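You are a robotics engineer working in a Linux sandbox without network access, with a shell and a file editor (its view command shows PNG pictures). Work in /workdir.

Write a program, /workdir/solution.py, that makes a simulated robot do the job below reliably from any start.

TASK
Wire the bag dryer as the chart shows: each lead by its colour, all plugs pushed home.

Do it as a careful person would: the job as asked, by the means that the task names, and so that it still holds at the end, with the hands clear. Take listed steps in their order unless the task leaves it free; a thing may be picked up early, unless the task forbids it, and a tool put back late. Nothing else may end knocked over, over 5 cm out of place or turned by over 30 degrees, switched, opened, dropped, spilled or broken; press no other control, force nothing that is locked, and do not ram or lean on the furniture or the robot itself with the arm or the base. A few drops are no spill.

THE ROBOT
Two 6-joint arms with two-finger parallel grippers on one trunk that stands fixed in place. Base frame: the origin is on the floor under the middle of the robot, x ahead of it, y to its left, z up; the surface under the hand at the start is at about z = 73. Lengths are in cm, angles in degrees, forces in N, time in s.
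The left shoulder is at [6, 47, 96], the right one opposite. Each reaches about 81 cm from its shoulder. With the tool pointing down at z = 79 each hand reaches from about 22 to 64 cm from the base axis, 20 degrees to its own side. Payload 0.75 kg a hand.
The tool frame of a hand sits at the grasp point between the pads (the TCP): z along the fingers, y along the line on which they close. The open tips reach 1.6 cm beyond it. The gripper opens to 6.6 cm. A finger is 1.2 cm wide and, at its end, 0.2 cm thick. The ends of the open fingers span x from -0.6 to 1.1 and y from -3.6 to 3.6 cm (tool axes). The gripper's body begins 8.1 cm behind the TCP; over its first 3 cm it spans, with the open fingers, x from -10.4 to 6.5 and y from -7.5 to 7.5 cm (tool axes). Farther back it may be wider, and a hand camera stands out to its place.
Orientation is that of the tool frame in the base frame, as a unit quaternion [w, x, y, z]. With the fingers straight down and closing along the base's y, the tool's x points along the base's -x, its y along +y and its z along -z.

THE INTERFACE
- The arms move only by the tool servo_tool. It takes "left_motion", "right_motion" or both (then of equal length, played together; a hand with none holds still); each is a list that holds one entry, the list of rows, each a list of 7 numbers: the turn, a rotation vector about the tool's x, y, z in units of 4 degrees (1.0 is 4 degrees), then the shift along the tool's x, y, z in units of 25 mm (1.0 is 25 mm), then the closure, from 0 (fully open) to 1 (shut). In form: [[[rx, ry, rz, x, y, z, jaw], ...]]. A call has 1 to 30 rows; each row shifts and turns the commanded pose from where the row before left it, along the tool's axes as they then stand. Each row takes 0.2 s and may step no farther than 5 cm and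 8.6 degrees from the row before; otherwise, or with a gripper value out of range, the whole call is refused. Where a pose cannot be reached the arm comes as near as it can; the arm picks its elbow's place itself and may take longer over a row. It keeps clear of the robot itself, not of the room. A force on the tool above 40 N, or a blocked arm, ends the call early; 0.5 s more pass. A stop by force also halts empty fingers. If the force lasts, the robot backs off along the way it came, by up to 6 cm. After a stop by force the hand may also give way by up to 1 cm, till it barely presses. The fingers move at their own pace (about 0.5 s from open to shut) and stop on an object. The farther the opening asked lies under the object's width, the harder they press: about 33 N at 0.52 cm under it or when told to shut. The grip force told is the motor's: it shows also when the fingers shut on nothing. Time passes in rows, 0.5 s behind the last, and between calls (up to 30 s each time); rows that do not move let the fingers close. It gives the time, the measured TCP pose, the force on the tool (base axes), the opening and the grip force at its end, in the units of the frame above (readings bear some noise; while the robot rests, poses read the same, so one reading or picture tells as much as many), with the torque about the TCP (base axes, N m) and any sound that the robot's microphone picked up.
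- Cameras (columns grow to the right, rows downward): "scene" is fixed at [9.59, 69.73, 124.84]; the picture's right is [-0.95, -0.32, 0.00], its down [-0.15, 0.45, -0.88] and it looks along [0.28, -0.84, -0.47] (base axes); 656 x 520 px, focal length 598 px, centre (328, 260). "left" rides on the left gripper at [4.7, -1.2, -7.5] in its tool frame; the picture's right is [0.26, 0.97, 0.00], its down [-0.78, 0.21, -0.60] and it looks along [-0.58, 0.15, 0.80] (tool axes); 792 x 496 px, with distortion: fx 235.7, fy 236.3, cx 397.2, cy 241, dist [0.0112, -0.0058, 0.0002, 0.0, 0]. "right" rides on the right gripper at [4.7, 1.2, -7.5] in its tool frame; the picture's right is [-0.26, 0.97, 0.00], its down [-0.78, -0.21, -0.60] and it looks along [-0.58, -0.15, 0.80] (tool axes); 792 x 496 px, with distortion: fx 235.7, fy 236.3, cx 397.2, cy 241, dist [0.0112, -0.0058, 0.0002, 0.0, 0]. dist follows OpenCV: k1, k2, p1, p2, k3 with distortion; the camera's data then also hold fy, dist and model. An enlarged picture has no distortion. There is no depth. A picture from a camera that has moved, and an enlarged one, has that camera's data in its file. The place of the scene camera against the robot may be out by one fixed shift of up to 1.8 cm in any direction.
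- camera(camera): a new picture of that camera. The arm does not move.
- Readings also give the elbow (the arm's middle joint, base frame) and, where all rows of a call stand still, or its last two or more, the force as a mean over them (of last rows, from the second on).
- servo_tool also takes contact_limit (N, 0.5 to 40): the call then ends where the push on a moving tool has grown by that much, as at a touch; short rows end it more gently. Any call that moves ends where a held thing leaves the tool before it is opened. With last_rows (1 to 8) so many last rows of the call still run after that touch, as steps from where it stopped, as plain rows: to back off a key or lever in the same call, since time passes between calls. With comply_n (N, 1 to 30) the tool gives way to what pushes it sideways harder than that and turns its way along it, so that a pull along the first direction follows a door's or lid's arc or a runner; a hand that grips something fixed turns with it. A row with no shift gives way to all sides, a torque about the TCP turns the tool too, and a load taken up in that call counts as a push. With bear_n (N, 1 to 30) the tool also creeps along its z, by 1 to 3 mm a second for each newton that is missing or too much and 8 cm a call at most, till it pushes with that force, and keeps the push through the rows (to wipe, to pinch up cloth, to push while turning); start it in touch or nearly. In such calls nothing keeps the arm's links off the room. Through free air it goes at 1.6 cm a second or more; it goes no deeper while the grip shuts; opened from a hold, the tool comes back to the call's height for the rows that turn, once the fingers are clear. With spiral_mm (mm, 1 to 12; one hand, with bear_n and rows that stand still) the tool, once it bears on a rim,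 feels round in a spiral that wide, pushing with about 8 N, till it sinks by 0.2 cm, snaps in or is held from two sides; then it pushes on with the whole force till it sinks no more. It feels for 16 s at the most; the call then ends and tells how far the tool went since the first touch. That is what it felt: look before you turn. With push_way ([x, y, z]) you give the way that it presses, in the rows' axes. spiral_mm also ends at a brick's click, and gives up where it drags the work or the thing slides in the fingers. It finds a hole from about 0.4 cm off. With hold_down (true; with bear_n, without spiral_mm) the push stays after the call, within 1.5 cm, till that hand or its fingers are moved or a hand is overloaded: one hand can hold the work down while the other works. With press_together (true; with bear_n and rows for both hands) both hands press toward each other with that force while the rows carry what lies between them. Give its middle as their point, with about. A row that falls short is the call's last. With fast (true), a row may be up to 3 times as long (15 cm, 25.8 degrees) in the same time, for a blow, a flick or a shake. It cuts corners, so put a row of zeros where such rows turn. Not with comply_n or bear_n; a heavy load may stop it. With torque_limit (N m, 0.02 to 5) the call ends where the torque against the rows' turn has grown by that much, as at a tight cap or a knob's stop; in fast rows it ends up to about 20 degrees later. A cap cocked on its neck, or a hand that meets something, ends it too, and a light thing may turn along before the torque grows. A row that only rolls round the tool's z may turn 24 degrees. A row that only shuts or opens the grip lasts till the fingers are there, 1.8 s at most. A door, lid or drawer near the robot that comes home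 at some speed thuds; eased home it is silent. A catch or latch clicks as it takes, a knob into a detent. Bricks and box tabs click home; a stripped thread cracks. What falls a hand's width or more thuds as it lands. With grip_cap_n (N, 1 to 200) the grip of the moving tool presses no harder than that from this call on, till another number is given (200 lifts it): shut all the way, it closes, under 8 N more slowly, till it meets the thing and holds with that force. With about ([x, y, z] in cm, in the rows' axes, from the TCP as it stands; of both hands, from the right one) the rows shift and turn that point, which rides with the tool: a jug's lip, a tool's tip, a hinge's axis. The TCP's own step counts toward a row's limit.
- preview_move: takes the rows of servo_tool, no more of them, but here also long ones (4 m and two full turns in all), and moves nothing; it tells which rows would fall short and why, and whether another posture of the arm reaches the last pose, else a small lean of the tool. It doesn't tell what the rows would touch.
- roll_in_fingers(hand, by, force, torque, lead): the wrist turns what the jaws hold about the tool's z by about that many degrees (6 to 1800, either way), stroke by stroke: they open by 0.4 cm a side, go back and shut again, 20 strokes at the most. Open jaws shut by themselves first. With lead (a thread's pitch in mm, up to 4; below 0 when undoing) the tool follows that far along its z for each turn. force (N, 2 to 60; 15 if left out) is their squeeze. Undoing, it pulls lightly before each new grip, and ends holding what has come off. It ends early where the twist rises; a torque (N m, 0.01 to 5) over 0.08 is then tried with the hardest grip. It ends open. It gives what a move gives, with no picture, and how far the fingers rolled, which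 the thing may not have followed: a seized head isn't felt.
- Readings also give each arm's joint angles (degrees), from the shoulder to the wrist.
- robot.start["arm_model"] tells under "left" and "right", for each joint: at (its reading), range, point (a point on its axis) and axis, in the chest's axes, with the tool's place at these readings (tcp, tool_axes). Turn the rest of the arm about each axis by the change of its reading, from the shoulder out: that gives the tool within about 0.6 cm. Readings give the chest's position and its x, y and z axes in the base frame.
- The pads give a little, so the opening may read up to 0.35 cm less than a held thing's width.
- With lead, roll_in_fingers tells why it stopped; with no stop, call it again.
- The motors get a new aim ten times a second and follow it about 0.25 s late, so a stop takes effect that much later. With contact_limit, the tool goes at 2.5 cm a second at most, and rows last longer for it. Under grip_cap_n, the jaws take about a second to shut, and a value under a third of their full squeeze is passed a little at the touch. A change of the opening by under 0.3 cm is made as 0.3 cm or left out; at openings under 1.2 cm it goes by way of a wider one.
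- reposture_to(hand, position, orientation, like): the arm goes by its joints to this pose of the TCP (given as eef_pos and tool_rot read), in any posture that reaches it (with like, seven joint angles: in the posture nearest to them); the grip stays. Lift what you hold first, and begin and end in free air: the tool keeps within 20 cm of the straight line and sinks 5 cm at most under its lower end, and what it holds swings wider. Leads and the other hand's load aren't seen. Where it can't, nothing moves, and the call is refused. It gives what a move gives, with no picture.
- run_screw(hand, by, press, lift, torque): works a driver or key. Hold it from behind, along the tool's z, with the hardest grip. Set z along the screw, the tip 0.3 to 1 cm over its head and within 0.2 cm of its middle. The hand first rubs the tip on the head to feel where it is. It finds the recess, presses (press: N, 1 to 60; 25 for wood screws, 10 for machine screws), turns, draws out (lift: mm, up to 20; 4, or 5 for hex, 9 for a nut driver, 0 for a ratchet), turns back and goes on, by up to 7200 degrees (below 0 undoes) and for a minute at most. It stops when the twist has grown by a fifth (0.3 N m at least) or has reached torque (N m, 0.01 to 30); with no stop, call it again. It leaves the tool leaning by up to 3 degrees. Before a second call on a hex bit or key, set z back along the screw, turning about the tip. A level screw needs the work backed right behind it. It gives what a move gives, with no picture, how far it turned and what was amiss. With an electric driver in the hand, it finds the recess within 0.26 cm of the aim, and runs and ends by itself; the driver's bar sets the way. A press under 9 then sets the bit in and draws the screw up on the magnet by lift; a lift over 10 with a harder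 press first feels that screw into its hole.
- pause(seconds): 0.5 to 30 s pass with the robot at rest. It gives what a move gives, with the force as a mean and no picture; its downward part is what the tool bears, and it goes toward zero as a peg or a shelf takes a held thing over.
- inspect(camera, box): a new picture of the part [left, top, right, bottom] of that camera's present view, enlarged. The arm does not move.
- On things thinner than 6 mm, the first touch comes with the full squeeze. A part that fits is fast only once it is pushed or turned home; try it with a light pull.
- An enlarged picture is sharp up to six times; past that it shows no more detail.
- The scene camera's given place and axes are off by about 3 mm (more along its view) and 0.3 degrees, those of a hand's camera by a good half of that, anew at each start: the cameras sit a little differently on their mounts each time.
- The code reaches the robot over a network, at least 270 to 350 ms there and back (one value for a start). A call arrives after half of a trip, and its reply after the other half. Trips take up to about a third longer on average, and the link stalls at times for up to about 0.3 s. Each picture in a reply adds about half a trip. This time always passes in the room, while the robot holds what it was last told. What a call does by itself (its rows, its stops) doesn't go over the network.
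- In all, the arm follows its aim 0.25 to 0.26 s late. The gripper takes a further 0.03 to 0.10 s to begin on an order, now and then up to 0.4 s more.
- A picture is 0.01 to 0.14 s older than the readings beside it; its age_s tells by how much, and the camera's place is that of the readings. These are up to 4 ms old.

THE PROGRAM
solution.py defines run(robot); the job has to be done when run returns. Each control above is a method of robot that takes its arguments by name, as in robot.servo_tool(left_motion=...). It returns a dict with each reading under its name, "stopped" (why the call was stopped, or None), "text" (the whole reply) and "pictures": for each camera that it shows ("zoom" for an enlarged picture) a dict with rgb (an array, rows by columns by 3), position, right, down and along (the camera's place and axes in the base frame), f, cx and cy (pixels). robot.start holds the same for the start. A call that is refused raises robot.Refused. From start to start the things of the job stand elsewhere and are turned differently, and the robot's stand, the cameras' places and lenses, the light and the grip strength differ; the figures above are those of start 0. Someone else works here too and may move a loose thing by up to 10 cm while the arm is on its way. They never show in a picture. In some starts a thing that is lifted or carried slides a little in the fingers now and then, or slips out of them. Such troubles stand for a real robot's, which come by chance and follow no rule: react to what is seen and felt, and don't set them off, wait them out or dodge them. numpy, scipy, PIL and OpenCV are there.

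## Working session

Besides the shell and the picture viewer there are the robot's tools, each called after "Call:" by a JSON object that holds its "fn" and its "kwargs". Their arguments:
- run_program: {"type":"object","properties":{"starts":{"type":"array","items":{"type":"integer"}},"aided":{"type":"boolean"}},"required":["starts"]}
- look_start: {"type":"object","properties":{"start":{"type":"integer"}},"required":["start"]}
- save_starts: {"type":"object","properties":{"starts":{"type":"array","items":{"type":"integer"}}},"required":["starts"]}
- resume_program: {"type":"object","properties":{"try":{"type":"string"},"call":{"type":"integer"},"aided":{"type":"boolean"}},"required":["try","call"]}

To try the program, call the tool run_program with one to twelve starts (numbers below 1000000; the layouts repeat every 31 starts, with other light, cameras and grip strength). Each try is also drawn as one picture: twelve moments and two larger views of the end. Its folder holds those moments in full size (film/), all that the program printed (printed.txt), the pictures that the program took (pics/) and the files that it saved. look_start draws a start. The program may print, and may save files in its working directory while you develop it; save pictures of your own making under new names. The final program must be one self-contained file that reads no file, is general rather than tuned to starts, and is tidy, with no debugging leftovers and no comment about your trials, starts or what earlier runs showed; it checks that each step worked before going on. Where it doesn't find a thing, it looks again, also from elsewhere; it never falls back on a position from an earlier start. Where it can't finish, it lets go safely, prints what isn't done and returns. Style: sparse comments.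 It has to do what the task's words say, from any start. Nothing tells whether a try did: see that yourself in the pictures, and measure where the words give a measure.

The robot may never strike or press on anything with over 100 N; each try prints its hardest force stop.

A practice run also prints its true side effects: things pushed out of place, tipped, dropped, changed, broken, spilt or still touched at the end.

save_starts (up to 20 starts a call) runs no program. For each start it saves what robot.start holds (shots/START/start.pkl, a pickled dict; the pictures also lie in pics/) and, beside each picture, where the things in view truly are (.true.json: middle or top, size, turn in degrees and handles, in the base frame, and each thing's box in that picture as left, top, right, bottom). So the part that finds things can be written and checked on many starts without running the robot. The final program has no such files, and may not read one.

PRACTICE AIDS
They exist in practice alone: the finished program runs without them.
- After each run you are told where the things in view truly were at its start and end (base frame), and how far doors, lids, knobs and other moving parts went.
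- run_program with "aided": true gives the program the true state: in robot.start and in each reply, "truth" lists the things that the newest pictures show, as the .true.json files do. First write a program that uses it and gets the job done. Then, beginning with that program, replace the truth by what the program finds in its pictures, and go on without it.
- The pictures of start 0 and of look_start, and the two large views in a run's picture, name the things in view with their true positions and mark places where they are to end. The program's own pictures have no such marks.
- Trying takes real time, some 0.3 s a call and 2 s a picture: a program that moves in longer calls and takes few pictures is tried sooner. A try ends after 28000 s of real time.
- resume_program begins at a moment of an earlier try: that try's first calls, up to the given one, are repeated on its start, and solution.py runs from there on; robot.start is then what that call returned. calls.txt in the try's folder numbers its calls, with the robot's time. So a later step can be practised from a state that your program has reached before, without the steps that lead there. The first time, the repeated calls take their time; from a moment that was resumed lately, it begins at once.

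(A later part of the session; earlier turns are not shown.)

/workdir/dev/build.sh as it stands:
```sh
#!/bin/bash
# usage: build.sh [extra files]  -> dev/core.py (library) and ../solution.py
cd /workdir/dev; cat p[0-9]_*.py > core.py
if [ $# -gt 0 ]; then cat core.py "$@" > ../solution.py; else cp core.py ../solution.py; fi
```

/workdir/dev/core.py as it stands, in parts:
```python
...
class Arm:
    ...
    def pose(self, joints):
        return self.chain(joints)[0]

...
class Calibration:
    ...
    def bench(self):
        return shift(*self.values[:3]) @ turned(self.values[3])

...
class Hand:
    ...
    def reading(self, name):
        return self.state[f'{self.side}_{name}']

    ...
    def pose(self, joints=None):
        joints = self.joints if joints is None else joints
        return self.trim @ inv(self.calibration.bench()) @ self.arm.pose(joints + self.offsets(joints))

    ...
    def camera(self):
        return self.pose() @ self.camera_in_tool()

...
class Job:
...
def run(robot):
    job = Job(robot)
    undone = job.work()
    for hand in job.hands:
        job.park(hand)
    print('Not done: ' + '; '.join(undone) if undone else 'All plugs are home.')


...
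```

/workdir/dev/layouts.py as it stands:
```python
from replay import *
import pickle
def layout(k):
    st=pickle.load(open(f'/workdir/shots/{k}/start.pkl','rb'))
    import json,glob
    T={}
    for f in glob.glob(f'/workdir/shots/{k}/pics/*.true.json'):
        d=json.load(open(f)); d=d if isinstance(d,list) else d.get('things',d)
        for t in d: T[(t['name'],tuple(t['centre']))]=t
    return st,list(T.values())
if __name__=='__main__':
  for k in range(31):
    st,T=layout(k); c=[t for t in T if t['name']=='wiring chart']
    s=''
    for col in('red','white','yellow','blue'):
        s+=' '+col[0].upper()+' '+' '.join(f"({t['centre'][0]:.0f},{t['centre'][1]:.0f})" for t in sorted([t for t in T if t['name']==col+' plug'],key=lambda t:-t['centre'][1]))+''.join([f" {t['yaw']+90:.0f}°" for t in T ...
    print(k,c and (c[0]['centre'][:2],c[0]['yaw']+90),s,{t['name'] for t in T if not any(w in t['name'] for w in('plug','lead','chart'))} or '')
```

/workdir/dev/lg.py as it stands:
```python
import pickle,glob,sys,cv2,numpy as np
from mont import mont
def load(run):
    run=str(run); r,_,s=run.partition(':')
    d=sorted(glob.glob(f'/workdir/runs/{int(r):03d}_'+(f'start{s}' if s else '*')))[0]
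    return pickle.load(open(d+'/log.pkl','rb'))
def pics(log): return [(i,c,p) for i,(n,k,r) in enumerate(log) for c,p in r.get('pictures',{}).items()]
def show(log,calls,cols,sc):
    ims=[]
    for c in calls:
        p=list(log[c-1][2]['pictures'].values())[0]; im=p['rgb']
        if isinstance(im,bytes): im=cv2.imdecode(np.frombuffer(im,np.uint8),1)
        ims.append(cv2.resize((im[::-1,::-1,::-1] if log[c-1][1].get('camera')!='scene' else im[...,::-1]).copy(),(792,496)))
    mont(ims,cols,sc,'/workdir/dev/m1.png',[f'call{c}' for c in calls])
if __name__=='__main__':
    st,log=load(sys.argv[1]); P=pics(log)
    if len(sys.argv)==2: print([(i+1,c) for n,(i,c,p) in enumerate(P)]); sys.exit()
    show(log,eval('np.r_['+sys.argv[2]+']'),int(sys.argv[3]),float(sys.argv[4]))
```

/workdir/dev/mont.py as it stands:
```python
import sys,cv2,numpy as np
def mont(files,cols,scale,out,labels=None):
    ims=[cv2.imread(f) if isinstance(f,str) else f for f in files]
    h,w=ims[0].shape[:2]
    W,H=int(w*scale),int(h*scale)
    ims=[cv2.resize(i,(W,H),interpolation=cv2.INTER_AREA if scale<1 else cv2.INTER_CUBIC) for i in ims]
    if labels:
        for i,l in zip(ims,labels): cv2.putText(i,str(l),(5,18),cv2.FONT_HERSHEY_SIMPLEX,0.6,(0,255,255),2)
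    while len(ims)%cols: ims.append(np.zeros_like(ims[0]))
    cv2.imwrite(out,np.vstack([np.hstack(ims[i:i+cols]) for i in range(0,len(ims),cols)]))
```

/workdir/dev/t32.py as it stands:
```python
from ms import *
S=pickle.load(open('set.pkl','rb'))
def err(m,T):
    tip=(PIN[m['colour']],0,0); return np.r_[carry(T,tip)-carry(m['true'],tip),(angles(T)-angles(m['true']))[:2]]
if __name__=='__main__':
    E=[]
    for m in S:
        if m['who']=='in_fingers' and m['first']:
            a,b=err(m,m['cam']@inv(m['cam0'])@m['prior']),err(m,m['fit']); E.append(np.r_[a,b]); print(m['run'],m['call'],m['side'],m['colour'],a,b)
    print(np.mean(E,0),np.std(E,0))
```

```bash
cd /workdir/dev; sed -n 1,420p p5_job.py
```

```text
# ---------------------------------------------------------------- the job

WIDE_OPENING, NARROW_OPENING, SAFE_Z, CARRY_Z, TRIES = 2.9, 2.3, 12.0, 7.0, 5
TIPS = (0, 0, 1.6)
# the gripper's outer points in the tool frame, from the fingertips back
GRIPPER = np.array([(x, y * side, z) for side in (-1, 1) for x, y, z in (
    (-0.6, 1.8, 1.6), (1.1, 1.8, 1.6), (-2.2, 4.5, -3), (2, 4.5, -3), (-4, 7.5, -8.1), (6.5, 7.5, -8.1),
    (-7, 3, -8.1), (-10.4, 3, -8.1))])
# places to look from, as x, y, z, yaw and pitch of the left hand; the right hand mirrors them
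PANEL_VIEWS = ((-13, 18, 19, 0, 40), (-13, 22, 12, -8, 45), (-13, 12, 10, 8, 45), (-13, 8, 18, 0, 30),
               (-13, 28, 15, 0, 40), (-13, 15, 22, -10, 30), (-9, 12, 22, 8, 25), (-17, 14, 18, 0, 20))
BENCH_VIEWS = ((-19, 15, 17, 0, 20), (-21, 27, 17, 0, 20), (-14, 5, 15, 0, 20), (-12, 20, 13, 25, 20),
               (-22, 8, 24, 0, 10), (-10, 12, 14, -20, 15), (-14, 34, 20, 10, 10))


def note(*words):
    pass


class Trouble(Exception):
    """A step did not work; the hand is to let go, and the plug to be looked for anew."""


def grasp_pose(pitch):
    """The tool's pose in the plug's frame, with the fingertips just clear of the bench."""
    return tool_pose(-1.5, 0, 1.1 * np.sin(np.radians(pitch)) - 0.46, 0, pitch) @ shift(z=-TIPS[2])


def level(plug):
    return shift(*plug[:3, 3]) @ turned(angles(plug)[0])


def body_line(plug):
    return carry(plug, [(x, 0, 0) for x in (0, -1.5, -3)])


def raised(pose, x, z):
    """The pose moved back to x and up to z, where it is not there yet."""
    return shift(min(0, x - pose[0, 3]), 0, max(0, z - pose[2, 3])) @ pose


def intrusion(tool):
    """How deep the gripper would reach into the units."""
    x, y, z = carry(tool, GRIPPER).T
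    fan = np.where(abs(y - UNITS['blower'][0]) < 6, np.minimum(x - 0.3, 17 - z), 0)
    return max(0, np.minimum(x + 0.3, 11.5 - z).max(), fan.max())


def socket_y(socket):
    return socket_pose(socket)[1, 3]


class Job:
    def __init__(self, robot):
        self.robot, self.calibration = robot, Calibration()
        self.hands = [Hand(robot, side, self.calibration) for side in ('left', 'right')]
        self.hand, self.parked, self.origin = self.hands[0], set(), None
        self.leads = {colour: np.zeros(MAP_SHAPE, bool) for colour in TINT}
        # per socket: its lead's colour, the socket at the lead's other end, and the loose plug meant for it
        self.colour, self.partner, self.plugs = {}, {}, {}
        self.filled, self.clicked, self.home = set(), set(), set()
        self.moves, self.pushes, self.failures = Counter(), Counter(), Counter()

    # moving the empty hands

    def travel(self, hand, goal, bend=None, opening=None):
        """Takes the empty hand to the goal, over the leads and clear of the units; tells whether it got there."""
        bend = bend or min((1, -1), key=lambda way: hand.arm.strain(hand.solve(goal, way)) - 0.2 * way)
        end, over = hand.solve(goal, bend), hand.solve(raised(goal, -7, SAFE_Z), bend)
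        if hand.arm.strain(end) == np.inf:
            return False
        over = end if over is None else over
        if hand.pose()[2, 3] < SAFE_Z - 2:
            hand.drive(hand.nearby(hand.pose() @ shift(z=-2)), hand.nearby(raised(hand.pose(), -7, SAFE_Z)))
        hand.opening, hand.trim = opening or hand.opening, np.eye(4)
        self.parked.discard(hand)
        for refold in (hand.joints[4] * over[4] < 0 or abs(hand.joints - over)[3] > 2, True):
            if refold:
                self.refold(hand, over)
            hand.drive(over, end, rest=1)
            note('travel', hand.side, refold, np.array(distance(hand.pose(), goal)), np.degrees(hand.joints).round())
            if (np.array(distance(hand.pose(), goal)) < (2, 6)).all():
                return True
        return False

    def refold(self, hand, joints):
        """Changes to this kind of posture, high above the bench."""
        up = hand.solve(raised(hand.pose(), -12, 25))
        if up is not None:
            hand.drive(up)
        high = hand.solve(raised(hand.pose(joints), -12, 25), np.sign(joints[4]))
        hand.reposture(joints if hand.arm.strain(high) == np.inf else high)

    def park(self, hand):
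        if hand not in self.parked:
            self.travel(hand, inv(self.calibration.bench()) @ tool_pose(30, 34 * hand.sign, 98), 1)
            self.parked.add(hand)

    def use(self, hand):
        self.hand = hand
        self.park(self.hands[hand.side == 'left'])

    def viewpoint(self, hand, x, y, z, yaw, pitch):
        """Goes to look from there, but not across the robot's middle."""
        self.use(hand)
        y = hand.sign * max(y, -hand.sign * self.calibration.values[1])
        return self.travel(hand, tool_pose(x, y, z, yaw * hand.sign, pitch), opening=FULL_OPENING)

    # looking

    def calibrate(self, hand, names):
        """Finds the panels and the arm's errors from several views; gives this hand's half of the chart."""
        wiring = {}
        for view in PANEL_VIEWS:
            if (hand.fixes < 3 or not wiring) and self.viewpoint(hand, *view):
                picture = hand.look()
                if hand.fix(picture) and not wiring:
                    middle = carry(CHART, (0, 8 * hand.sign, 18))
                    wiring = (read_chart(picture, hand.camera(), names)
                              or read_chart(hand.zoom(middle, 2), hand.camera(), names))
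                note(hand.side, 'fixes', hand.fixes, wiring, self.calibration.values[:4])
        return wiring

    def survey(self, hand, view=BENCH_VIEWS[0]):
        if self.viewpoint(hand, *view):
            picture = hand.look()
            hand.fix(picture)
            self.notice(Overview(picture, hand.camera()))

    def loose_plugs(self, view, colour):
        plugged = [view.behind(body_line(socket_pose(socket))[1]) for socket in self.filled
                   if self.colour[socket] == colour]
        return [plug for plug in view.plugs(colour) if all(norm(body_line(plug)[1] - spot) > 2.5 for spot in plugged)]

    def notice(self, view):
        """Notes where the leads lie, and each loose plug under the socket that it is to go to."""
        for colour in TINT:
            self.leads[colour] = np.where(view.valid, view.masks[colour], self.leads[colour])
            sockets = sorted((s for s in self.colour if self.colour[s] == colour and s not in self.filled), key=socket_y)
            if not sockets:
                continue
            seen = self.loose_plugs(view, colour)
            known = [self.plugs.pop(socket) for socket in sockets if socket in self.plugs]
            known = [plug for plug in known if all(distance(plug, other)[0] > 4 for other in seen)]
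            known.sort(key=lambda plug: bool(map_at(view.valid, body_line(plug)).all()))
            plugs = sorted((seen + known)[:len(sockets)], key=lambda plug: plug[1, 3])
            if len(plugs) == 1:
                sockets.sort(key=lambda socket: abs(socket_y(socket) - plugs[0][1, 3]))
            self.plugs.update(zip(sockets, plugs))
            if seen:
                note('seen', colour, len(seen), *[(s, p[:3, 3], round(angles(p)[0])) for s, p in zip(sockets, plugs)])

    def search(self):
        """Looks from one place after another till every loose plug is known."""
        first = sum(self.failures.values()) % 3
        for view, hand in product(BENCH_VIEWS[first:] + BENCH_VIEWS[:first], self.hands):
            missing = [s for s in self.colour if s not in self.filled and s not in self.plugs and self.failures[s] < TRIES]
            if any((socket_y(s) + socket_y(self.partner[s])) * hand.sign > 0 for s in missing):
                self.survey(hand, view)

    def measure(self, hand, colour, plug, slack, moves=(np.eye(4),), held=False):
        """The plug's pose from a close look, and how well that is borne out; it may have made one of the moves."""
        close, best = hand.zoom(body_line(plug)[1], 4), (plug, 0)
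        for move in moves:
            seen, share = fit_plug(close, colour, inv(hand.camera()) @ plug @ move, slack, 0.3, held)
            if share > best[1] + 0.04:
                best = hand.camera() @ seen, share
            if share > 0.85:
                break
        note('measure', best[0][:3, 3], angles(best[0]), best[1])
        return best

    def gap(self, hand, socket):
        """How far the plug stands out of its socket; None if it is not seen there."""
        if not hand.fix(hand.look()):
            return None
        plug, share = self.measure(hand, self.colour[socket], socket_pose(socket), (10, 0.7, 0.7, 0.6, 0.1, 0.07),
                                   [shift(x) for x in (0, -0.35, -0.7, -1.05)])
        return -plug[0, 3] if share > 0.45 else None

    def judge(self, socket, gap):
        """Notes whether the socket's plug is home: it has clicked and stands flush, or goes no farther."""
        note('RESULT', socket, socket in self.clicked, gap)
        if socket in self.clicked:
            limit = 0.13 if self.pushes[socket] < 2 else 0.25
        else:
            limit = -1 if self.pushes[socket] < 3 else 0.1
        if gap is not None and gap < limit:
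            self.home.add(socket)
        else:
            self.home.discard(socket)

    def review(self):
        """Looks at every plug once more from above; tells whether those taken to be home still are."""
        before = set(self.home)
        for socket in sorted(before, key=socket_y, reverse=self.hand.side == 'left'):
            _, hand, bend, grasp, _ = self.plan(socket_pose(socket), [socket_pose(socket)], True)
            self.use(hand)
            self.travel(hand, shift(-3, 0, 5) @ socket_pose(socket) @ grasp, bend, WIDE_OPENING)
            self.judge(socket, self.gap(hand, socket))
        return self.home == before

    # choosing

    def lane_gap(self, socket, plug):
        """How far the plug is from where the lead will hang once it is in this socket."""
        way = np.sign(socket_y(self.partner[socket]) - socket_y(socket))
        lane = np.array([(x, socket_y(socket) + way * max(0, -x - 8) ** 2 / 25, LYING_Z) for x in range(-2, -18, -1)])
        return norm(lane[:, None] - body_line(plug), axis=2).min()

    def blockers(self, socket):
        """The sockets whose plugs would come to lie under this socket's lead."""
        return [other for other, plug in self.plugs.items() if self.colour[other] != self.colour[socket]
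                and self.lane_gap(socket, plug) < 2.6 and self.moves[other] < 2 and self.failures[other] < 3]

    def free_places(self, socket):
        """Places near the plug where it could lie clear of the other leads, as (cost, pose), the best first."""
        plug, colour, partner = level(self.plugs[socket]), self.colour[socket], self.partner[socket]
        room, places = room_for(colour, self.leads), []
        far_end = carry(self.plugs.get(partner, socket_pose(partner)), (-4, 0, 0))
        span = 1.35 * abs(socket_y(socket) - socket_y(partner))
        for x, y in product(np.arange(-15, -3.9), plug[1, 3] + np.arange(-9, 9.1, 0.75)):
            place = shift(x, y, LYING_Z)
            gaps = [map_at(room, body_line(place)).min() + 0.3]
            gaps += [self.lane_gap(other, place) for other in self.colour if self.colour[other] != colour]
            gaps += [norm(body_line(lying)[:, None] - body_line(place), axis=2).min() - 0.5
                     for other, lying in self.plugs.items() if other != socket]
            crossing = map_at(room, np.linspace(body_line(plug)[2], body_line(place)[2], 20)).min() < 0.3
            reach = norm(carry(place, (-4, 0, 0)) - far_end)
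            cost = 0.08 * distance(place, plug)[0] + 0.02 * distance(place, socket_pose(socket))[0] - min(*gaps, 3.6)
            places.append((cost + 0.4 * crossing + 0.3 * max(0, reach - span, 8 - reach), place))
        places.sort(key=lambda place: place[0])
        note('free', socket, places[0][0], places[0][1][:3, 3])
        return places

    def plan(self, plug, goals, into_socket, favoured=25):
        """The easiest way to take the plug to one of the goals, as (cost, hand, wrist bend, grasp, goal)."""
        pitches, flips = ((25, 30, 35), (0,)) if into_socket else ((10, 18, 25, 35), (0, 180))
        options = [(np.inf, self.hand, 1, grasp_pose(25), goals[0])]
        for hand, bend, pitch, flip in product(self.hands, (1, -1), pitches, flips):
            grasp = about_middle(turned(flip)) @ grasp_pose(pitch)
            start = [hand.solve(shift(z=z) @ level(plug) @ grasp, bend) for z in (0, 4)]
            cost = max(map(hand.arm.strain, start)) + 8 * intrusion(level(plug) @ grasp)
            cost += abs(pitch - favoured) / 100 - 0.1 * bend + flip / 90
            for goal in goals if cost < np.inf else ():
                end = [hand.solve(shift(x) @ goal @ grasp, bend) for x in ((0.5, -3) if into_socket else (0,))]
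                strain = max(map(hand.arm.strain, end)) + 8 * intrusion(goal @ about_middle(turned(0, -2)) @ grasp)
                if strain < np.inf and abs(end[0] - start[0]).max() < 2.4:
                    lever = carry(inv(self.calibration.bench() @ goal), hand.arm.points[0])[1]
                    options.append((cost + strain + abs(lever) / 40 + abs(angles(goal)).sum() / 30, hand, bend, grasp, goal))
        best = min(options, key=lambda option: option[0])
        note('plan', best[0], best[1].side, best[2], angles(best[3] @ FINGERS_DOWN), angles(best[4]))
        return best

    # handling a plug

    def hover(self, hand, socket, bend, grasp):
        """Stands over the plug and measures it; also tells how near another lead comes to it."""
        colour = self.colour[socket]
        self.use(hand)
        for _ in range(3):
            due = self.plugs.pop(socket)
            if not self.travel(hand, shift(z=3.5) @ level(due) @ grasp, bend, WIDE_OPENING):
                raise Trouble('the hand does not get to the plug')
            wide = hand.look()
            hand.fix(wide)
            view = Overview(wide, hand.camera())
            seen, _ = fit_plug(wide, colour, inv(view.camera) @ due, (6, 6, 12, 1, 1, 0.5), 0.8)
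            plug, share = self.measure(hand, colour, view.camera @ seen, (3, 3, 3, 0.4, 0.3, 0.4))
            if share > 0.55:
                self.plugs[socket] = plug
                if (np.array(distance(level(plug), level(due))) < (1.2, 15)).all():
                    room = map_at(room_for(colour, view.masks), body_line(plug)).min()
                    note('room', room)
                    return plug, room
            else:
                near = [plug for plug in self.loose_plugs(view, colour) if distance(plug, due)[0] < 6]
                if not near:
                    break
                self.plugs[socket] = near[0]
        raise Trouble('the plug is not where it was')

    def grasp(self, hand, plug, grasp, room):
        """Takes hold of the plug, above any cord that lies close beside it; gives its pose in the tool's frame."""
        hand.opening = WIDE_OPENING if room > 2.2 else NARROW_OPENING
        goal = shift(z=0.35 if room < 1.5 and plug[2, 3] < LYING_Z + 0.2 else 0) @ level(plug) @ grasp
        hand.settle(shift(z=1.4) @ goal, TIPS, (0.3, 0.2, 0.4), 3)
        hand.settle(goal, TIPS, (0.2, 0.25, 0.1), 4)
        miss = (carry(hand.pose(), TIPS) - carry(goal, TIPS)) @ level(plug)[:3, :3]
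        note('down', miss, hand.force())
        if (abs(miss) > (0.5, 0.6, 0.35)).any():
            raise Trouble('the fingers do not get down beside the plug')
        self.origin = hand.pose()
        held = inv(self.origin) @ level(plug)
        width = hand.grip(0)
        if not 0.9 < width < 1.45:
            raise Trouble(f'the fingers shut to {width:.1f} cm')
        return shift(y=-carry(held, (-1.5, 0, 0))[1]) @ held

    def convey(self, hand, held, *places):
        """Carries the held plug through these poses."""
        postures = [hand.solve(place @ inv(held)) for place in places]
        if any(joints is None for joints in postures):
            raise Trouble('the way is out of reach')
        stopped = hand.drive(*postures, pace=1.2, rest=1)
        if stopped or not hand.holds():
            raise Trouble(stopped or 'the plug has slipped out')

    def lift(self, hand, held, toward, height):
        """The first two poses on the plug's way up from the bench."""
        plug = hand.pose() @ held
        back = min(0, -3.2 - plug[0, 3])
        way = (toward[:3, 3] - plug[:3, 3]) / 4
        return shift(back / 2, 0, 1.3) @ plug, raised(shift(way[0], way[1]) @ plug, -3.2, height)

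    def let_go(self, hand):
        hand.grip(max(2.5, hand.reading('grip_width') + 0.8))
        hand.drive(hand.nearby(shift(z=1.5) @ hand.pose() @ shift(z=-2.5)), pace=1, rest=1)

    def put_back(self, hand):
        """After trouble: takes a plug that is still held back to where it lay, and lets go."""
        if hand.holds() and distance(hand.pose(), self.origin)[0] > 1.5:
            way = (raised(hand.pose(), -6, 0), raised(hand.pose(), -6, CARRY_Z + 1), raised(self.origin, 0, CARRY_Z + 1),
                   shift(z=0.2) @ self.origin)
            postures = [joints for joints in map(hand.solve, way) if joints is not None]
            hand.drive(*postures or [hand.joints], pace=1.2, rest=1)
        if hand.pose()[2, 3] < SAFE_Z - 2:
            self.let_go(hand)

    def move_aside(self, socket):
        """Lays the plug down where it is clear of the other leads and points at the units."""
        self.moves[socket] += 1
        heading = angles(self.plugs[socket])[0]
        for _, place in self.free_places(socket)[:60:5]:
            goals = [place @ turned(heading * share) for share in ((0, 0.3, 0.55) if abs(heading) > 60 else (0,))]
            cost, hand, bend, grasp, place = self.plan(self.plugs[socket], goals, False, 15)
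            if cost < 10:
                break
        else:
            raise Trouble('the plug cannot be reached')
        plug, room = self.hover(hand, socket, bend, grasp)
        held = self.grasp(hand, plug, grasp, room if self.failures[socket] % 2 == 0 else min(room, 1))
        self.convey(hand, held, *self.lift(hand, held, place, 2.5), shift(z=2) @ place, shift(z=0.7) @ place)
        hand.settle(shift(z=0.08) @ place @ inv(held), carry(held, (-1.5, 0, 0)), (0.6, 0.6, 0.15), 3)
        self.let_go(hand)
        self.plugs[socket] = place
        self.survey(hand)

    def in_fingers(self, hand, colour, held):
        """The held plug's pose in the tool's frame, as the camera sees it."""
        slips = [shift(x, 0, z) for x, z in product((0, -0.5, 0.5), repeat=2)]
        slips += [about_middle(turned(0, pitch)) for pitch in (-12, 12, -24, 24)]
        hand.fix(hand.look())
        plug, share = self.measure(hand, colour, hand.pose() @ held, (1.2, 10, 1.2, 0.7, 0.2, 0.7), slips, True)
        if share < 0.45 or not hand.holds():
            raise Trouble('the plug is not seen in the fingers')
        return inv(hand.pose()) @ plug

    def enter(self, hand, goal, tip):
        """Brings the pin's tip to the socket's mouth and pushes lightly; tells whether it goes in."""
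        def miss():
            return carry(hand.pose(), tip) - carry(goal, tip)

        for depth in (-0.85, -0.45, -0.3, -0.15):
            hand.nudge(shift(depth) @ goal, tip)
            note('approach', miss())
            if depth > -0.5 and norm(miss()[1:]) < 0.07:
                break
        hand.nudge(shift(0.18) @ goal, tip)
        note('touch', miss())
        for force in (3, 6, 9, 12):
            if norm(miss()[1:]) > 0.25:
                break
            hand.press(goal, tip, force)
            note('feel', force, miss(), hand.force())
            if miss()[0] > 0.42 and norm(miss()[1:]) < 0.25:
                return True
        return False

    def push_home(self, hand, socket, tip):
        """Pushes harder and harder till the plug clicks, then once more to seat it."""
        goal, clicks = hand.pose(), hand.clicks
        self.pushes[socket] += 1
        for force in (10, 13, *range(16, 31 if self.pushes[socket] > 1 else 27, 2)):
            heard = hand.clicks > clicks
            hand.press(goal, tip, force)
            off = carry(hand.pose(), tip) - (PIN[self.colour[socket]], *carry(goal, tip)[1:])
            note('push', force, off, distance(goal, hand.pose())[1], hand.force())
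            if heard or off[0] > 0.4 or abs(off[2]) > 0.3 or norm(hand.force()) > 34:
                break
        hand.press(hand.pose(), tip, 0)
        if hand.clicks > clicks:
            self.clicked.add(socket)

    def insert(self, hand, socket, held, home):
        colour, pin = self.colour[socket], PIN[self.colour[socket]]
        for aside in ((0, 0), (0, 0), (0, 0.12), (0, -0.12), (0.12, 0), (-0.12, 0)):
            held = self.in_fingers(hand, colour, held)
            goal, tip = shift(-pin, *aside) @ home @ inv(held), carry(held, (pin, 0, 0))
            if intrusion(home @ inv(held)) > 0.15 or distance(goal, hand.pose())[1] > 20:
                raise Trouble('the plug sits badly in the fingers')
            if self.enter(hand, goal, tip):
                self.push_home(hand, socket, tip)
                if socket in self.clicked:
                    return
                held = self.in_fingers(hand, colour, held)
                if (hand.pose() @ held)[0, 3] > 0.3 - pin and abs(angles(hand.pose() @ held)[1]) < 15:
                    return
            else:
                hand.press(goal, tip, 0)
            hand.drive(hand.nearby(shift(-1.6) @ goal, tip), hand.nearby(shift(-1.3) @ goal, tip), pace=0.7, rest=1)
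        raise Trouble('the pin does not find the socket')

    def connect(self, socket):
        homes = [socket_pose(socket) @ turned(roll=roll) for roll in (0, -10, 10, -20, 20)]
        cost, hand, bend, grasp, home = self.plan(self.plugs[socket], homes, True, 25 + 10 * (self.failures[socket] % 2))
        if cost > 8 and self.moves[socket] < 3 or cost == np.inf:
            return self.move_aside(socket)
```

```bash
cd /workdir/dev; sed -n 416,520p p5_job.py; cat d_log.py x7.py; cat sumry.sh; head -c 600 p9_sheet.py; python3 layouts.py 2>/dev/null | head -80
```

```text
    def connect(self, socket):
        homes = [socket_pose(socket) @ turned(roll=roll) for roll in (0, -10, 10, -20, 20)]
        cost, hand, bend, grasp, home = self.plan(self.plugs[socket], homes, True, 25 + 10 * (self.failures[socket] % 2))
        if cost > 8 and self.moves[socket] < 3 or cost == np.inf:
            return self.move_aside(socket)
        plug, room = self.hover(hand, socket, bend, grasp)
        if (room < 1.5 or self.failures[socket] > self.moves[socket] + 1) and self.moves[socket] < 3:
            return self.move_aside(socket)
        held = self.grasp(hand, plug, grasp, room)
        del self.plugs[socket], self.pushes[socket]
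        ready = shift(-PIN[self.colour[socket]] - 1.3) @ home
        self.convey(hand, held, *self.lift(hand, held, ready, CARRY_Z), shift(-1.2, 0, CARRY_Z - SOCKET_Z) @ ready,
                    shift(-1.2, 0, 0.2) @ ready, ready)
        self.insert(hand, socket, held, home)
        self.filled.add(socket)
        self.let_go(hand)
        self.judge(socket, self.gap(hand, socket))
        if socket in self.home and len(self.filled) < len(self.colour):
            self.survey(hand)

    def reseat(self, socket):
        """Looks at a plug that was left in its socket, and pushes it home if it is not."""
        _, hand, bend, grasp, home = self.plan(socket_pose(socket), [socket_pose(socket)], True)
        self.use(hand)
        for away in (shift(-2, 0, 3), shift(-4, 0, 5), shift(-1.5, 0, 2), shift(-6, 0, 8)):
            gap = self.gap(hand, socket) if self.travel(hand, away @ home @ grasp, bend, NARROW_OPENING) else None
            if gap is not None:
                break
        else:
            self.filled.discard(socket)
            self.clicked.discard(socket)
            raise Trouble('the plug is not in its socket')
        self.judge(socket, gap)
        if socket not in self.home:
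            held = self.grasp(hand, shift(-gap) @ home, grasp, 2)
            self.push_home(hand, socket, carry(held, (PIN[self.colour[socket]], 0, 0)))
            self.let_go(hand)
            self.judge(socket, self.gap(hand, socket))
        if socket not in self.home:
            raise Trouble('the plug does not go home')

    # the whole

    def next_step(self):
        """What to do next, as (action, socket); None where nothing is left that can be done."""
        due = [socket for socket in self.colour if socket not in self.home and self.failures[socket] < TRIES]
        for socket in due:
            if socket in self.filled:
                return self.reseat, socket
        self.search()
        ready = [socket for socket in due if socket in self.plugs]
        clear = [socket for socket in ready if not self.blockers(socket)]
        if clear:
            return self.connect, min(clear, key=lambda s: (self.failures[s], socket_y(s) * self.hand.sign < 0, s in PORTS,
                                                           abs(socket_y(s) - socket_y(self.partner[s]))))
        if ready:
            costs = {other: self.free_places(other)[0][0] for other in {b for s in ready for b in self.blockers(s)}}
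            socket = min(ready, key=lambda s: sum(costs[other] + 4 for other in self.blockers(s)))
            return self.move_aside, min(self.blockers(socket), key=costs.get)
        return None

    def proceed(self):
        for action, socket in islice(iter(self.next_step, None), 50):
            note('=== next', action.__name__, socket)
            try:
                action(socket)
            except (Trouble, self.robot.Refused) as trouble:
                print(f'{self.colour[socket]} plug for {socket}: {trouble}')
                self.failures[socket] += 1
                self.plugs.pop(socket, None)
                self.put_back(self.hand)

    def work(self):
        """Does the job, and gives a list of what is not done."""
        ports, devices = (self.calibrate(hand, names) for hand, names in zip(self.hands, (PORTS, DEVICES)))
        if not ports or not devices:
            return ['the panels or the chart could not be made out, so no lead is plugged in']
        for colour, port in ports.items():
            self.colour.update({port: colour, devices[colour]: colour})
            self.partner.update({port: devices[colour], devices[colour]: port})
        self.proceed()
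        for _ in range(2):
            if self.review():
                break
            self.proceed()
        return [f'the {colour} plug is not home in {"port " * (socket in PORTS)}{socket}'
                for socket, colour in self.colour.items() if socket not in self.home]


def run(robot):
    job = Job(robot)
    undone = job.work()
    for hand in job.hands:
        job.park(hand)
    print('Not done: ' + '; '.join(undone) if undone else 'All plugs are home.')

import pickle, time, glob
np.set_printoptions(precision=2, suppress=True, linewidth=170)
RESUME = None
SPY = None
def note(*words):
    if SPY.script: return
    print(f'[{len(SPY.log)}]', *[round(float(w), 2) if isinstance(w, (float, np.floating)) else w for w in words])
class Spy:
    def __init__(s, robot):
        s._r = robot; s.start = robot.start; s.log = []; s.Refused = robot.Refused; s.script = []
        if RESUME:
            s.start, log = pickle.load(open('/workdir/runs/' + RESUME[0] + '/log.pkl', 'rb'))
            s.script = log[:RESUME[1]]
            for n, k, r in s.script:
                for p in r.get('pictures', {}).values():
                    if isinstance(p['rgb'], bytes): p['rgb'] = cv2.imdecode(np.frombuffer(p['rgb'], np.uint8), 1)
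    def __getattr__(s, name):
        f = getattr(s._r, name)
        def call(**kw):
            if s.script:
                n, k, r = s.script.pop(0)
                assert n == name, (n, name, len(s.log))
                s.log.append((n, k, r))
                if not s.script: print('--- live ---')
                return r
            r = f(**kw); s.log.append((name, kw, r))
            more = [l for l in r['text'].split('\n') if not l.startswith(('left', 'right', 'chest', 't:'))] if 'left_eef_pos' in r else []
            more = [l for l in more if not l.startswith('stops so far')]
            if more or r['stopped']: note('!!', r['stopped'], more)
            return r
        return call
    def save(s):
        for n, k, r in s.log:
            for p in r.get('pictures', {}).values():
                if not isinstance(p['rgb'], bytes): p['rgb'] = cv2.imencode('.png', np.ascontiguousarray(p['rgb']))[1].tobytes()
        pickle.dump((s.start, s.log), open('log.pkl', 'wb'))
job_run = run
def run(robot):
    global SPY
    SPY = Spy(robot)
    try: trial(SPY)
    finally: SPY.save()

def trial(robot):
    job_run(robot)
#!/bin/bash
for d in /workdir/runs/$1_*; do echo "## $(basename $d)"; grep -E "=== next|plug for|RESULT.*(False|None)|Not done|Traceback|Error" $d/printed.txt | sed -E 's/=== next //; s/^\[([0-9]+)\] /\1:/' | tr '\n' ';'; echo; grep '!!' $d/printed.txt | grep -v "None \['heard: snap'\]" | cut -c1-200; echo "touches $(grep -c touch $d/printed.txt) maxF $(grep -E 'push|feel' $d/printed.txt | sed -E 's/.*\[ *(-?[0-9.]+) .*\]$/\1/' | sort -g | head -1)"; done


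# The lettering of the front panels, a 1-bit picture with 0.2 mm per pixel.
LETTERING = """
iVBORw0KGgoAAAANSUhEUgAAAcwAAAGQAQAAAAAL7G2nAAAQYklEQVR42u3cu67kthkAYAoCzBSLqE1hmK/gMkWwehU/QoA0LowlD1xs6TZV9lW0WCBb
7iOECwM5ZbRwQyMMmf9GipqRZqQDpHAwSs54z4y+GQ0vP686Sj2Ox3FxdDlPShn4GbLvfnn+6H7/p++/V6p36tUd2ucclRo9/OQAv+Rock74Zl1S2is7
KZ3zrIYIn6JszoF+FZqVsvALCKIjPTNOfVbDrLKHy4H3MglOdfg6/VqoQwpXnndpdiuaK52UDfSPH+WCkXqindBpTV2hXmWmTws1QB3SmagHqhc6MdXw
KiSVTipP8GwYOZmQGl/obLLQQO9EFFIA3htoxNS0nlIbqUbaIw1qLBSuFH7lJO4j/JsonOAgdfD/cAxAJ6QBE8sgHYDiK/jrQv8DdFZfq4bOSCfNdAgG
vnmlQ6E69CEhVSs6EP2FqL5NQ6G+0nHSX2KlZq0 ([70.4, -0.6], 2.0)  R (36,28) (36,2) 0° W (37,21) (38,6) 4° Y (42,-9) (39,-24) -12° B (38,-4) (38,-31) 2° 
1 []  R (40,31) (39,4) -3° W (34,25) (37,9) 17° Y (37,-9) (34,-24) -14° B (34,-5) (37,-32) 7° 
2 []  R (41,27) (41,-0) 2° W (42,20) (41,4) -4° Y (39,-5) (43,-20) 18° B (36,-10) (46,-35) 22° 
3 []  R (39,28) (31,2) -16° W (35,23) (34,8) -3° Y (31,-7) (36,-21) 19° B (44,5) (43,-22) -2° 
4 ([71.9, 10.0], 0.0)  R (39,40) (42,14) 7° W (40,32) (34,19) -4° Y (42,2) (37,-13) -20° B (38,9) (42,-18) 10° 
5 []  R (34,29) (42,3) 17° W (34,25) (36,10) 9° Y (40,-12) (39,-27) -1° B (33,6) (41,-20) 17° 
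6 ([76.3, -16.3], 1.0)  R (39,18) (43,-8) 8° W (45,12) (43,-3) -7° Y (46,-20) (42,-35) -13° B (46,-12) (44,-39) -5° 
7 ([70.3, 0.8], 5.0)  R (34,29) (36,2) 3° W (34,22) (39,7) 18° Y (42,-9) (39,-24) -11° B (43,-5) (38,-31) -11° 
8 ([69.9, 0.2], 4.0)  R (39,28) (36,1) -5° W (35,21) (34,6) -5° Y (30,-10) (39,-23) 29° B (43,-4) (36,-29) -16° 
9 []  R (41,24) (38,-3) -5° W (34,17) (30,3) -13° Y (36,-13) (38,-27) 1° B (43,-11) (41,-38) -8° 
10 ([71.9, -10.0], 0.0)  R (39,18) (31,-8) -18° W (40,10) (43,-5) 11° Y (36,-20) (37,-36) 3° B (42,-15) (37,-42) -11° 
11 []  R (40,30) (33,4) -16° W (41,25) (35,11) -24° Y (33,-10) (41,-23) 23° B (43,-6) (41,-33) -4° 
12 []  R (45,36) (37,10) -16° W (42,30) (44,14) 5° Y (44,-5) (44,-20) 1° B (43,2) (43,-25) 0° 
13 []  R (35,36) (39,10) 9° W (41,32) (42,16) 3° Y (38,-5) (43,-19) 18° B (36,3) (34,-24) -5° 
14 ([70.9, 9.7], 1.0)  R (38,38) (40,11) 4° W (32,31) (32,15) -1° Y (32,4) (37,-11) 19° B (43,1) (41,-26) -3° 
15 ([71.3, 5.1], 1.0)  R (37,34) (35,7) -4° W (41,26) (39,11) -10° Y (32,4) (32,-12) 0° B (40,-1) (41,-28) 3° 
16 []  R (37,30) (44,4) 14° W (35,16) (37,1) 7° Y (35,-9) (31,-24) -15° B (38,-3) (34,-30) -9° 
17 ([71.6, 1.1], -1.0)  R (39,31) (41,4) 2° W (33,24) (35,9) 13° Y (35,-8) (39,-23) 14° B (43,-4) (32,-29) -25° 
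18 []  R (40,30) (41,3) 4° W (43,26) (40,11) -14° Y (40,-11) (31,-24) -38° B (35,-2) (35,-29) -1° 
19 ([70.6, -4.8], 2.0)  R (39,23) (34,-4) -10° W (37,17) (40,2) 11° Y (44,-12) (37,-26) -23° B (41,-5) (35,-31) -13° 
20 ([71.5, 0.4], 0.0)  R (41,28) (37,1) -9° W (32,21) (36,7) 16° Y (31,-9) (38,-23) 27° B (43,-8) (37,-35) -11° 
21 ([70.0, 10.5], 5.0)  R (33,38) (36,11) 6° W (33,29) (41,16) 31° Y (38,-1) (34,-16) -16° B (39,6) (39,-21) 3° 
22 ([71.6, 5.7], 0.0)  R (38,36) (36,10) -4° W (39,29) (36,14) -8° Y (39,6) (39,-10) -8° B (44,-4) (37,-30) -10° 
23 ([71.9, 0.0], 0.0)  R (31,29) (40,4) 20° W (38,23) (35,8) -15° Y (34,-8) (40,-22) 24° B (38,-2) (36,-28) -4° 
24 ([71.6, -2.2], 0.0)  R (40,30) (44,4) 8° W (46,22) (36,10) -37° Y (33,-10) (38,-24) 22° B (33,-4) (38,-30) 11° 
25 ([72.0, -10.4], 0.0)  R (40,17) (35,-9) -11° W (33,12) (38,-2) 22° Y (36,-18) (30,-32) -21° B (36,-14) (41,-41) 7° 
26 []  R (39,34) (43,8) 16° W (42,30) (41,14) -3° Y (46,-4) (46,-20) -1° B (43,4) (37,-23) -15° 
27 []  R (39,26) (36,-1) -8° W (47,32) (40,19) -28° Y (45,-6) (40,-20) -18° B (44,0) (46,-26) 5° 
28 []  R (44,27) (47,-0) 5° W (46,19) (44,4) -9° Y (47,-12) (39,-25) -34° B (42,-7) (37,-34) -10° 
29 ([70.6, 3.7], 1.0)  R (40,36) (42,10) 3° W (30,20) (32,5) 7° Y (38,-2) (32,-17) -22° B (40,6) (42,-21) 3° 
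30 []  R (41,32) (42,6) 1° W (38,26) (43,11) 19° Y (44,-2) (44,-17) 0° B (34,4) (42,-22) 18° 
```

```bash
cd /workdir/dev; cat mkset.py; echo ------; cat t37.py; echo -----; cat t36.py; echo ----; cat off17.py; echo ---; cat ms.py; nproc
```

```text
from ms import *
from scipy.optimize import least_squares
from collections import defaultdict
R=defaultdict(list)
for m in data(): R[m['run']].append(m)
out=[]
for run,M in R.items():
    A=[];B=[]
    for m in M:
        t=true(m)
        if m['who'] in('gap','hover') and m['share']>.8 and t:
            A.append(carry(m['fit'],((PIN[m['colour']]-3.8)/2,0,0))); B.append(t['centre'])
    A=np.array(A);B=np.array(B); f=lambda v:shift(*v[:3])@turned(v[3])
    s=least_squares(lambda v:(carry(f(v),A)-B).ravel(),[50,0,73,0],loss='soft_l1',f_scale=.05)
    print(run,len(A),s.x,s.fun.reshape(-1,3).std(0)); T=f(s.x); last=None; n=0
    for m in M:
        t=true(m)
        if t:
            m['true']=inv(T)@shift(*t['centre'])@turned(t['yaw']+90,t['tilt']-90)@shift(-(PIN[m['colour']]-3.8)/2)
            m['first']=last!=m['who']
            if m['who']=='in_fingers' and (m['first'] or m['call']-lc>2): out.append(m)
            elif m['who']=='gap' and (m['first'] or m['call']-lc>2) and m['call']<560: out.append(m)
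        last=m['who']; lc=m['call']
pickle.dump(out,open('set.pkl','wb')); print(len(out))
------
from t32 import *
import time
H=[m for m in S if m['who']=='in_fingers' and m['true'][2,0]>-.5]
for m in H: m['z']=pic(m['zoom'])
slips = [shift(x, 0, z) for x, z in ((0, 0), (-0.5, 0), (0.5, 0), (0, -0.5), (0, 0.4), (0.5, -0.7))]+[about_middle(turned(0, pitch)) for pitch in (-12, 12, -24, 24)]
def meas(m,prior,slack,stop,again):
    best=(prior,0)
    for mv in slips:
        T,sh=fit_plug(m['z'],m['colour'],prior@mv,slack,.3,True)
        for _ in range(again): T,sh=fit_plug(m['z'],m['colour'],T,slack,.12,True)
        if sh>best[1]+.04: best=T,sh
        if sh>stop: break
    return best
for slack,stop,again in (((1.5,8,1.5,.5,.2,.5),.85,0),((1.5,8,1.5,.5,.2,.5),.93,0),((1.5,8,1.5,.5,.2,.5),.93,1),((1,12,1,.8,.2,.8),.93,0)):
  rng=np.random.default_rng(0)
  for amp in (0,1):
    E=[]
    for m in H:
        prior=inv(m['cam0'])@m['prior']
        if amp:
            if not m['first']: continue
            d=rng.uniform(-.6,.6,2); prior=prior@about_middle(shift(d[0],0,d[1])@turned(0,rng.uniform(-12,12)))
        T,sh=meas(m,prior,slack,stop,again); e=err(m,m['cam']@T); E.append(np.r_[e,sh])
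        if (abs(e)>(.25,.15,.2,2,4)).any(): print('   ',amp,m['run'],m['call'],m['colour'],e,round(sh,2))
    print(slack,stop,again,amp,np.mean(E,0),np.std(E,0),np.min(E,0)[-1])
-----
from t32 import *
import time
rng=np.random.default_rng(0)
class Hd:
    def __init__(s,m): s.m=m; s.z=pic(m['zoom'])
    def zoom(s,*a): return s.z
    def camera(s): return s.m['cam']
    def pose(s): return s.m['tool']
    def fix(s,*a): return True
    def look(s): return None
    def holds(s): return True
J=Job.__new__(Job); t0=time.time()
for amp in (0,1):
    E=[]
    for m in S:
        if m['who']!='in_fingers': continue
        h=Hd(m); held=inv(m['tool0'])@m['prior']
        if amp:
            if not m['first']: continue
            d=rng.uniform(-.6,.6,2); held=held@about_middle(shift(d[0],0,d[1])@turned(0,rng.uniform(-12,12)))
        try: e=err(m,m['tool']@J.in_fingers(h,m['colour'],held)); E.append(e)
        except Trouble: print('trouble',m['run'],m['call'],angles(m['true'])); continue
        if (abs(e)>(.2,.15,.15,2,3)).any(): print(amp,m['run'],m['call'],m['colour'],e)
    print(amp,len(E),np.mean(E,0),np.std(E,0),time.time()-t0)
E=[]
for m in S:
    if m['who']=='gap' and m['call']<400:
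        sock=min(SOCKETS,key=lambda s:abs(socket_y(s)-m['prior'][1,3])); J.colour={sock:m['colour']}
        g=J.gap(Hd(m),sock)
        if g is None or abs(g+m['fit'][0,3])>.05: print(m['run'],m['call'],sock,g,-m['fit'][0,3],-m['true'][0,3])
----
import sys,pickle,inspect,numpy as np,cv2
import core17 as C
from lg import load
class End(Exception): pass
class Fake:
    class Refused(Exception): pass
    def __init__(s,st,log): s.start=st; s.log=log; s.i=0
    def __getattr__(s,name):
        def call(**kw):
            if s.i>=min(len(s.log),720): raise End
            n,k,r=s.log[s.i]; s.i+=1
            assert n==name,(n,name,s.i)
            return r
        return call
st,log=load(sys.argv[1]); F=Fake(st,log); out=[]
orig=C.Job.measure
def measure(self,hand,colour,plug,slack,reach):
    cam0=hand.camera(); tool0=hand.pose(); who=inspect.stack()[1].function
    res=orig(self,hand,colour,plug,slack,reach)
    def shot(r):
        p=dict(list(r['pictures'].values())[0]); p['rgb']=cv2.imencode('.png',p['rgb'])[1].tobytes(); return p
    out.append(dict(call=F.i,who=who,side=hand.side,colour=colour,prior=plug,cam0=cam0,tool0=tool0,cam=hand.camera(),tool=hand.pose(),
        fit=res[0],share=res[1],wide=shot(log[F.i-2][2]),zoom=shot(log[F.i-1][2]),truth=log[F.i-1][2].get('truth'),bench=self.calibration.bench(),width=hand.reading('grip_width')))
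    return res
C.Job.measure=measure
try: C.run(F)
except End: pass
print(len(out),F.i); pickle.dump(out,open(f'meas_{sys.argv[1].replace(":","_")}.pkl','wb'))
---
import pickle,glob,cv2,numpy as np
from core import *
np.set_printoptions(precision=2,suppress=True,linewidth=190)
def pic(p):
    p=dict(p); p['rgb']=cv2.imdecode(np.frombuffer(p['rgb'],np.uint8),1); return Picture(p)
def data(pattern='meas_*.pkl'):
    for f in sorted(glob.glob(pattern)):
        for m in pickle.load(open(f,'rb')):
            m['run']=f[5:-4]; yield m
def true(m):
    ps=[t for t in m['truth'] or [] if t['name']==m['colour']+' plug']
    if not ps: return None
    c=carry(m['bench']@m['fit'],(-1.5,0,0))
    return min(ps,key=lambda t:norm(np.array(t['centre'])-c))
from mont import mont
def draw(p,colour,T,size=560,label='',T2=None):
    P,px,N=plug_outline(p,T)[:3]; sc=p.focal[0]/T[2,3]; off,cl=find_edges(p,colour,px,N,max(2,int(sc*.06)),sc)
    H=plug_hulls(p,T); allp=np.vstack([H[0][1],H[1][1]]); lo,hi=allp.min(0),allp.max(0); c=(lo+hi)/2; k=size/((hi-lo).max()*1.25)
    A=np.array([[-k,0,size/2+k*c[0]],[0,-k,size/2+k*c[1]]]); im=cv2.warpAffine(p.rgb[...,::-1],A,(size,size),flags=cv2.INTER_CUBIC); f=lambda u:((u@A[:,:2].T+A[:,2])*16).astype(np.int32)
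    im=(255*(im/255.)**.7).astype(np.uint8)
    for u,n,o,c_ in zip(px,N,off,cl):
        cv2.circle(im,tuple(f(u)),18,(0,255,0),-1,cv2.LINE_AA,4)
        if c_>.4: cv2.circle(im,tuple(f(u+n*o)),18,(255,0,255),-1,cv2.LINE_AA,4)
    if T2 is not None:
        for u in plug_outline(p,T2)[1]: cv2.circle(im,tuple(f(u)),18,(255,255,255),-1,cv2.LINE_AA,4)
    cv2.putText(im,label,(4,size-8),0,.5,(0,255,255),1,cv2.LINE_AA); return im
2
```

```bash
cd /workdir; dev/sumry.sh 018 | cut -c1-900
```

```text
## 018_start10
29:connect drying plate;65:connect blower;97:connect 3;128:connect 4;172:connect bag counter;211:RESULT bag counter False 0.37;211:reseat bag counter;215:RESULT bag counter False 0.36;228:connect paste warmer;257:move_aside 2;272:connect 1;289:connect 2;315:connect 1;334:connect 1;
touches 10 maxF -31.6
## 018_start18
27:connect drying plate;59:connect blower;89:connect 4;120:connect 3;148:RESULT 3 False 0.42;148:reseat 3;152:RESULT 3 False 0.42;163:connect bag counter;194:connect paste warmer;222:move_aside 2;237:connect 1;266:connect 2;
touches 8 maxF -29.79
## 018_start21
29:connect drying plate;56:connect blower;112:connect 4;142:connect bag counter;173:RESULT bag counter False 0.35;173:reseat bag counter;177:RESULT bag counter False 0.32;190:connect paste warmer;228:connect 3;260:move_aside 2;274:connect 1;306:connect 2;
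touches 10 maxF -29.49
## 018_start25
24:connect drying plate;53:connect blower;109:connect bag counter;139:connect paste warmer;168:move_aside 2;185:connect 1;216:connect 2;white plug for 2: the plug is not seen in the fingers;233:connect 2;265:RESULT 2 False 0.83;265:reseat 2;269:RESULT 2 False 0.86;284:move_aside 3;298:connect 4;326:connect 3;
touches 10 maxF -31.45
## 018_start27
22:connect drying plate;39:connect drying plate;70:connect blower;99:connect bag counter;128:connect paste warmer;158:connect 2;187:connect 1;208:connect 1;235:connect 4;267:connect 3;286:connect 3;307:connect 3;
touches 8 maxF -26.6
## 018_start28
24:connect drying plate;55:connect blower;98:connect bag counter;141:connect paste warmer;171:move_aside 3;185:connect 4;215:connect 3;260:move_aside 2;277:connect 1;309:connect 2;349:RESULT 2 False 0.55;349:reseat 2;353:RESULT 2 False 0.56;
touches 12 maxF -30.99
## 018_start3
25:connect drying plate;42:connect drying plate;69:connect blower;101:connect 3;143:RESULT 3 False 0.29;143:reseat 3;147:RESULT 3 False 0.33;159:connect 4;189:connect bag counter;220:connect paste warmer;252:move_aside 2;266:connect 1;300:connect 2;352:reseat drying plate;
touches 9 maxF -33.68
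## 018_start4
27:connect drying plate;54:connect blower;81:connect bag counter;118:connect paste warmer;151:move_aside 1;168:connect 2;185:connect 2;217:connect 1;246:move_aside 3;259:connect 4;291:connect 3;
touches 8 maxF -28.61
```

```bash
cd /workdir/dev; ./build.sh d_log.py x7.py; cp core.py core18.py; mkdir -p old/v3; cp p[0-9]_*.py old/v3/; cat t32.py; cat > off18.py <<'EOF'
import sys,pickle,inspect,numpy as np,cv2,importlib
C=importlib.import_module(sys.argv[2] if len(sys.argv)>2 else 'core18')
from lg import load
class End(Exception): pass
class Fake:
    class Refused(Exception): pass
    def __init__(s,st,log): s.start=st; s.log=log; s.i=0
    def __getattr__(s,name):
        def call(**kw):
            if s.i>=len(s.log): raise End
            n,k,r=s.log[s.i]; s.i+=1
            assert n==name,(n,name,s.i)
            return r
        return call
st,log=load(sys.argv[1]); F=Fake(st,log); out=[]
orig=C.Job.measure
def measure(self,hand,colour,plug,*a,**k):
    cam0=hand.camera(); tool0=hand.pose(); who=inspect.stack()[1].function
    res=orig(self,hand,colour,plug,*a,**k)
    def shot(r):
        p=dict(list(r['pictures'].values())[0]); p['rgb']=cv2.imencode('.png',p['rgb'])[1].tobytes(); return p
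    out.append(dict(call=F.i,who=who,side=hand.side,colour=colour,prior=plug,cam0=cam0,tool0=tool0,cam=hand.camera(),tool=hand.pose(),
        fit=res[0],share=res[1],zoom=shot(log[F.i-1][2]),truth=log[F.i-1][2].get('truth'),bench=self.calibration.bench(),width=hand.reading('grip_width')))
    return res
C.Job.measure=measure
try: C.run(F)
except End: pass
print(len(out),F.i); pickle.dump(out,open(f'meas_{sys.argv[1].replace(":","_")}.pkl','wb'))
EOF
export OMP_NUM_THREADS=1 OPENBLAS_NUM_THREADS=1; time (echo 10 25 4 21 27 28 3 18 | xargs -n1 -P2 sh -c 'python3 off18.py 18:$0 2>&1 | tail -1')
```

```text
from ms import *
S=pickle.load(open('set.pkl','rb'))
def err(m,T):
    tip=(PIN[m['colour']],0,0); return np.r_[carry(T,tip)-carry(m['true'],tip),(angles(T)-angles(m['true']))[:2]]
if __name__=='__main__':
    E=[]
    for m in S:
        if m['who']=='in_fingers' and m['first']:
            a,b=err(m,m['cam']@inv(m['cam0'])@m['prior']),err(m,m['fit']); E.append(np.r_[a,b]); print(m['run'],m['call'],m['side'],m['colour'],a,b)
    print(np.mean(E,0),np.std(E,0))








real	0m1.749s
user	0m2.765s
sys	0m0.593s
```

```bash
cd /workdir/dev; python3 off18.py 18:10 2>&1 | tail -20; cat lg.py
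```

```text
  File "/workdir/dev/core18.py", line 1304, in run
    undone = job.work()
  File "/workdir/dev/core18.py", line 1287, in work
    ports, devices = (self.calibrate(hand, names) for hand, names in zip(self.hands, (PORTS, DEVICES)))
    ^^^^^^^^^^^^^^
  File "/workdir/dev/core18.py", line 1287, in <genexpr>
    ports, devices = (self.calibrate(hand, names) for hand, names in zip(self.hands, (PORTS, DEVICES)))
                      ~~~~~~~~~~~~~~^^^^^^^^^^^^^
  File "/workdir/dev/core18.py", line 915, in calibrate
    picture = hand.look()
  File "/workdir/dev/core18.py", line 777, in look
    return Picture(self.robot.camera(camera=self.side)['pictures'][self.side])
  File "/workdir/dev/core18.py", line 57, in __init__
    self.grey = cv2.cvtColor(self.rgb, cv2.COLOR_RGB2GRAY).astype(np.float32)
                ~~~~~~~~~~~~^^^^^^^^^^^^^^^^^^^^^^^^^^^^^^
cv2.error: OpenCV(4.12.0) :-1: error: (-5:Bad argument) in function 'cvtColor'
> Overload resolution failed:
>  - src data type = |S563216 is not supported
>  - Expected Ptr<cv::UMat> for argument 'src'

import pickle,glob,sys,cv2,numpy as np
from mont import mont
def load(run):
    run=str(run); r,_,s=run.partition(':')
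    d=sorted(glob.glob(f'/workdir/runs/{int(r):03d}_'+(f'start{s}' if s else '*')))[0]
    return pickle.load(open(d+'/log.pkl','rb'))
def pics(log): return [(i,c,p) for i,(n,k,r) in enumerate(log) for c,p in r.get('pictures',{}).items()]
def show(log,calls,cols,sc):
    ims=[]
    for c in calls:
        p=list(log[c-1][2]['pictures'].values())[0]; im=p['rgb']
        if isinstance(im,bytes): im=cv2.imdecode(np.frombuffer(im,np.uint8),1)
        ims.append(cv2.resize((im[::-1,::-1,::-1] if log[c-1][1].get('camera')!='scene' else im[...,::-1]).copy(),(792,496)))
    mont(ims,cols,sc,'/workdir/dev/m1.png',[f'call{c}' for c in calls])
if __name__=='__main__':
    st,log=load(sys.argv[1]); P=pics(log)
    if len(sys.argv)==2: print([(i+1,c) for n,(i,c,p) in enumerate(P)]); sys.exit()
    show(log,eval('np.r_['+sys.argv[2]+']'),int(sys.argv[3]),float(sys.argv[4]))
```

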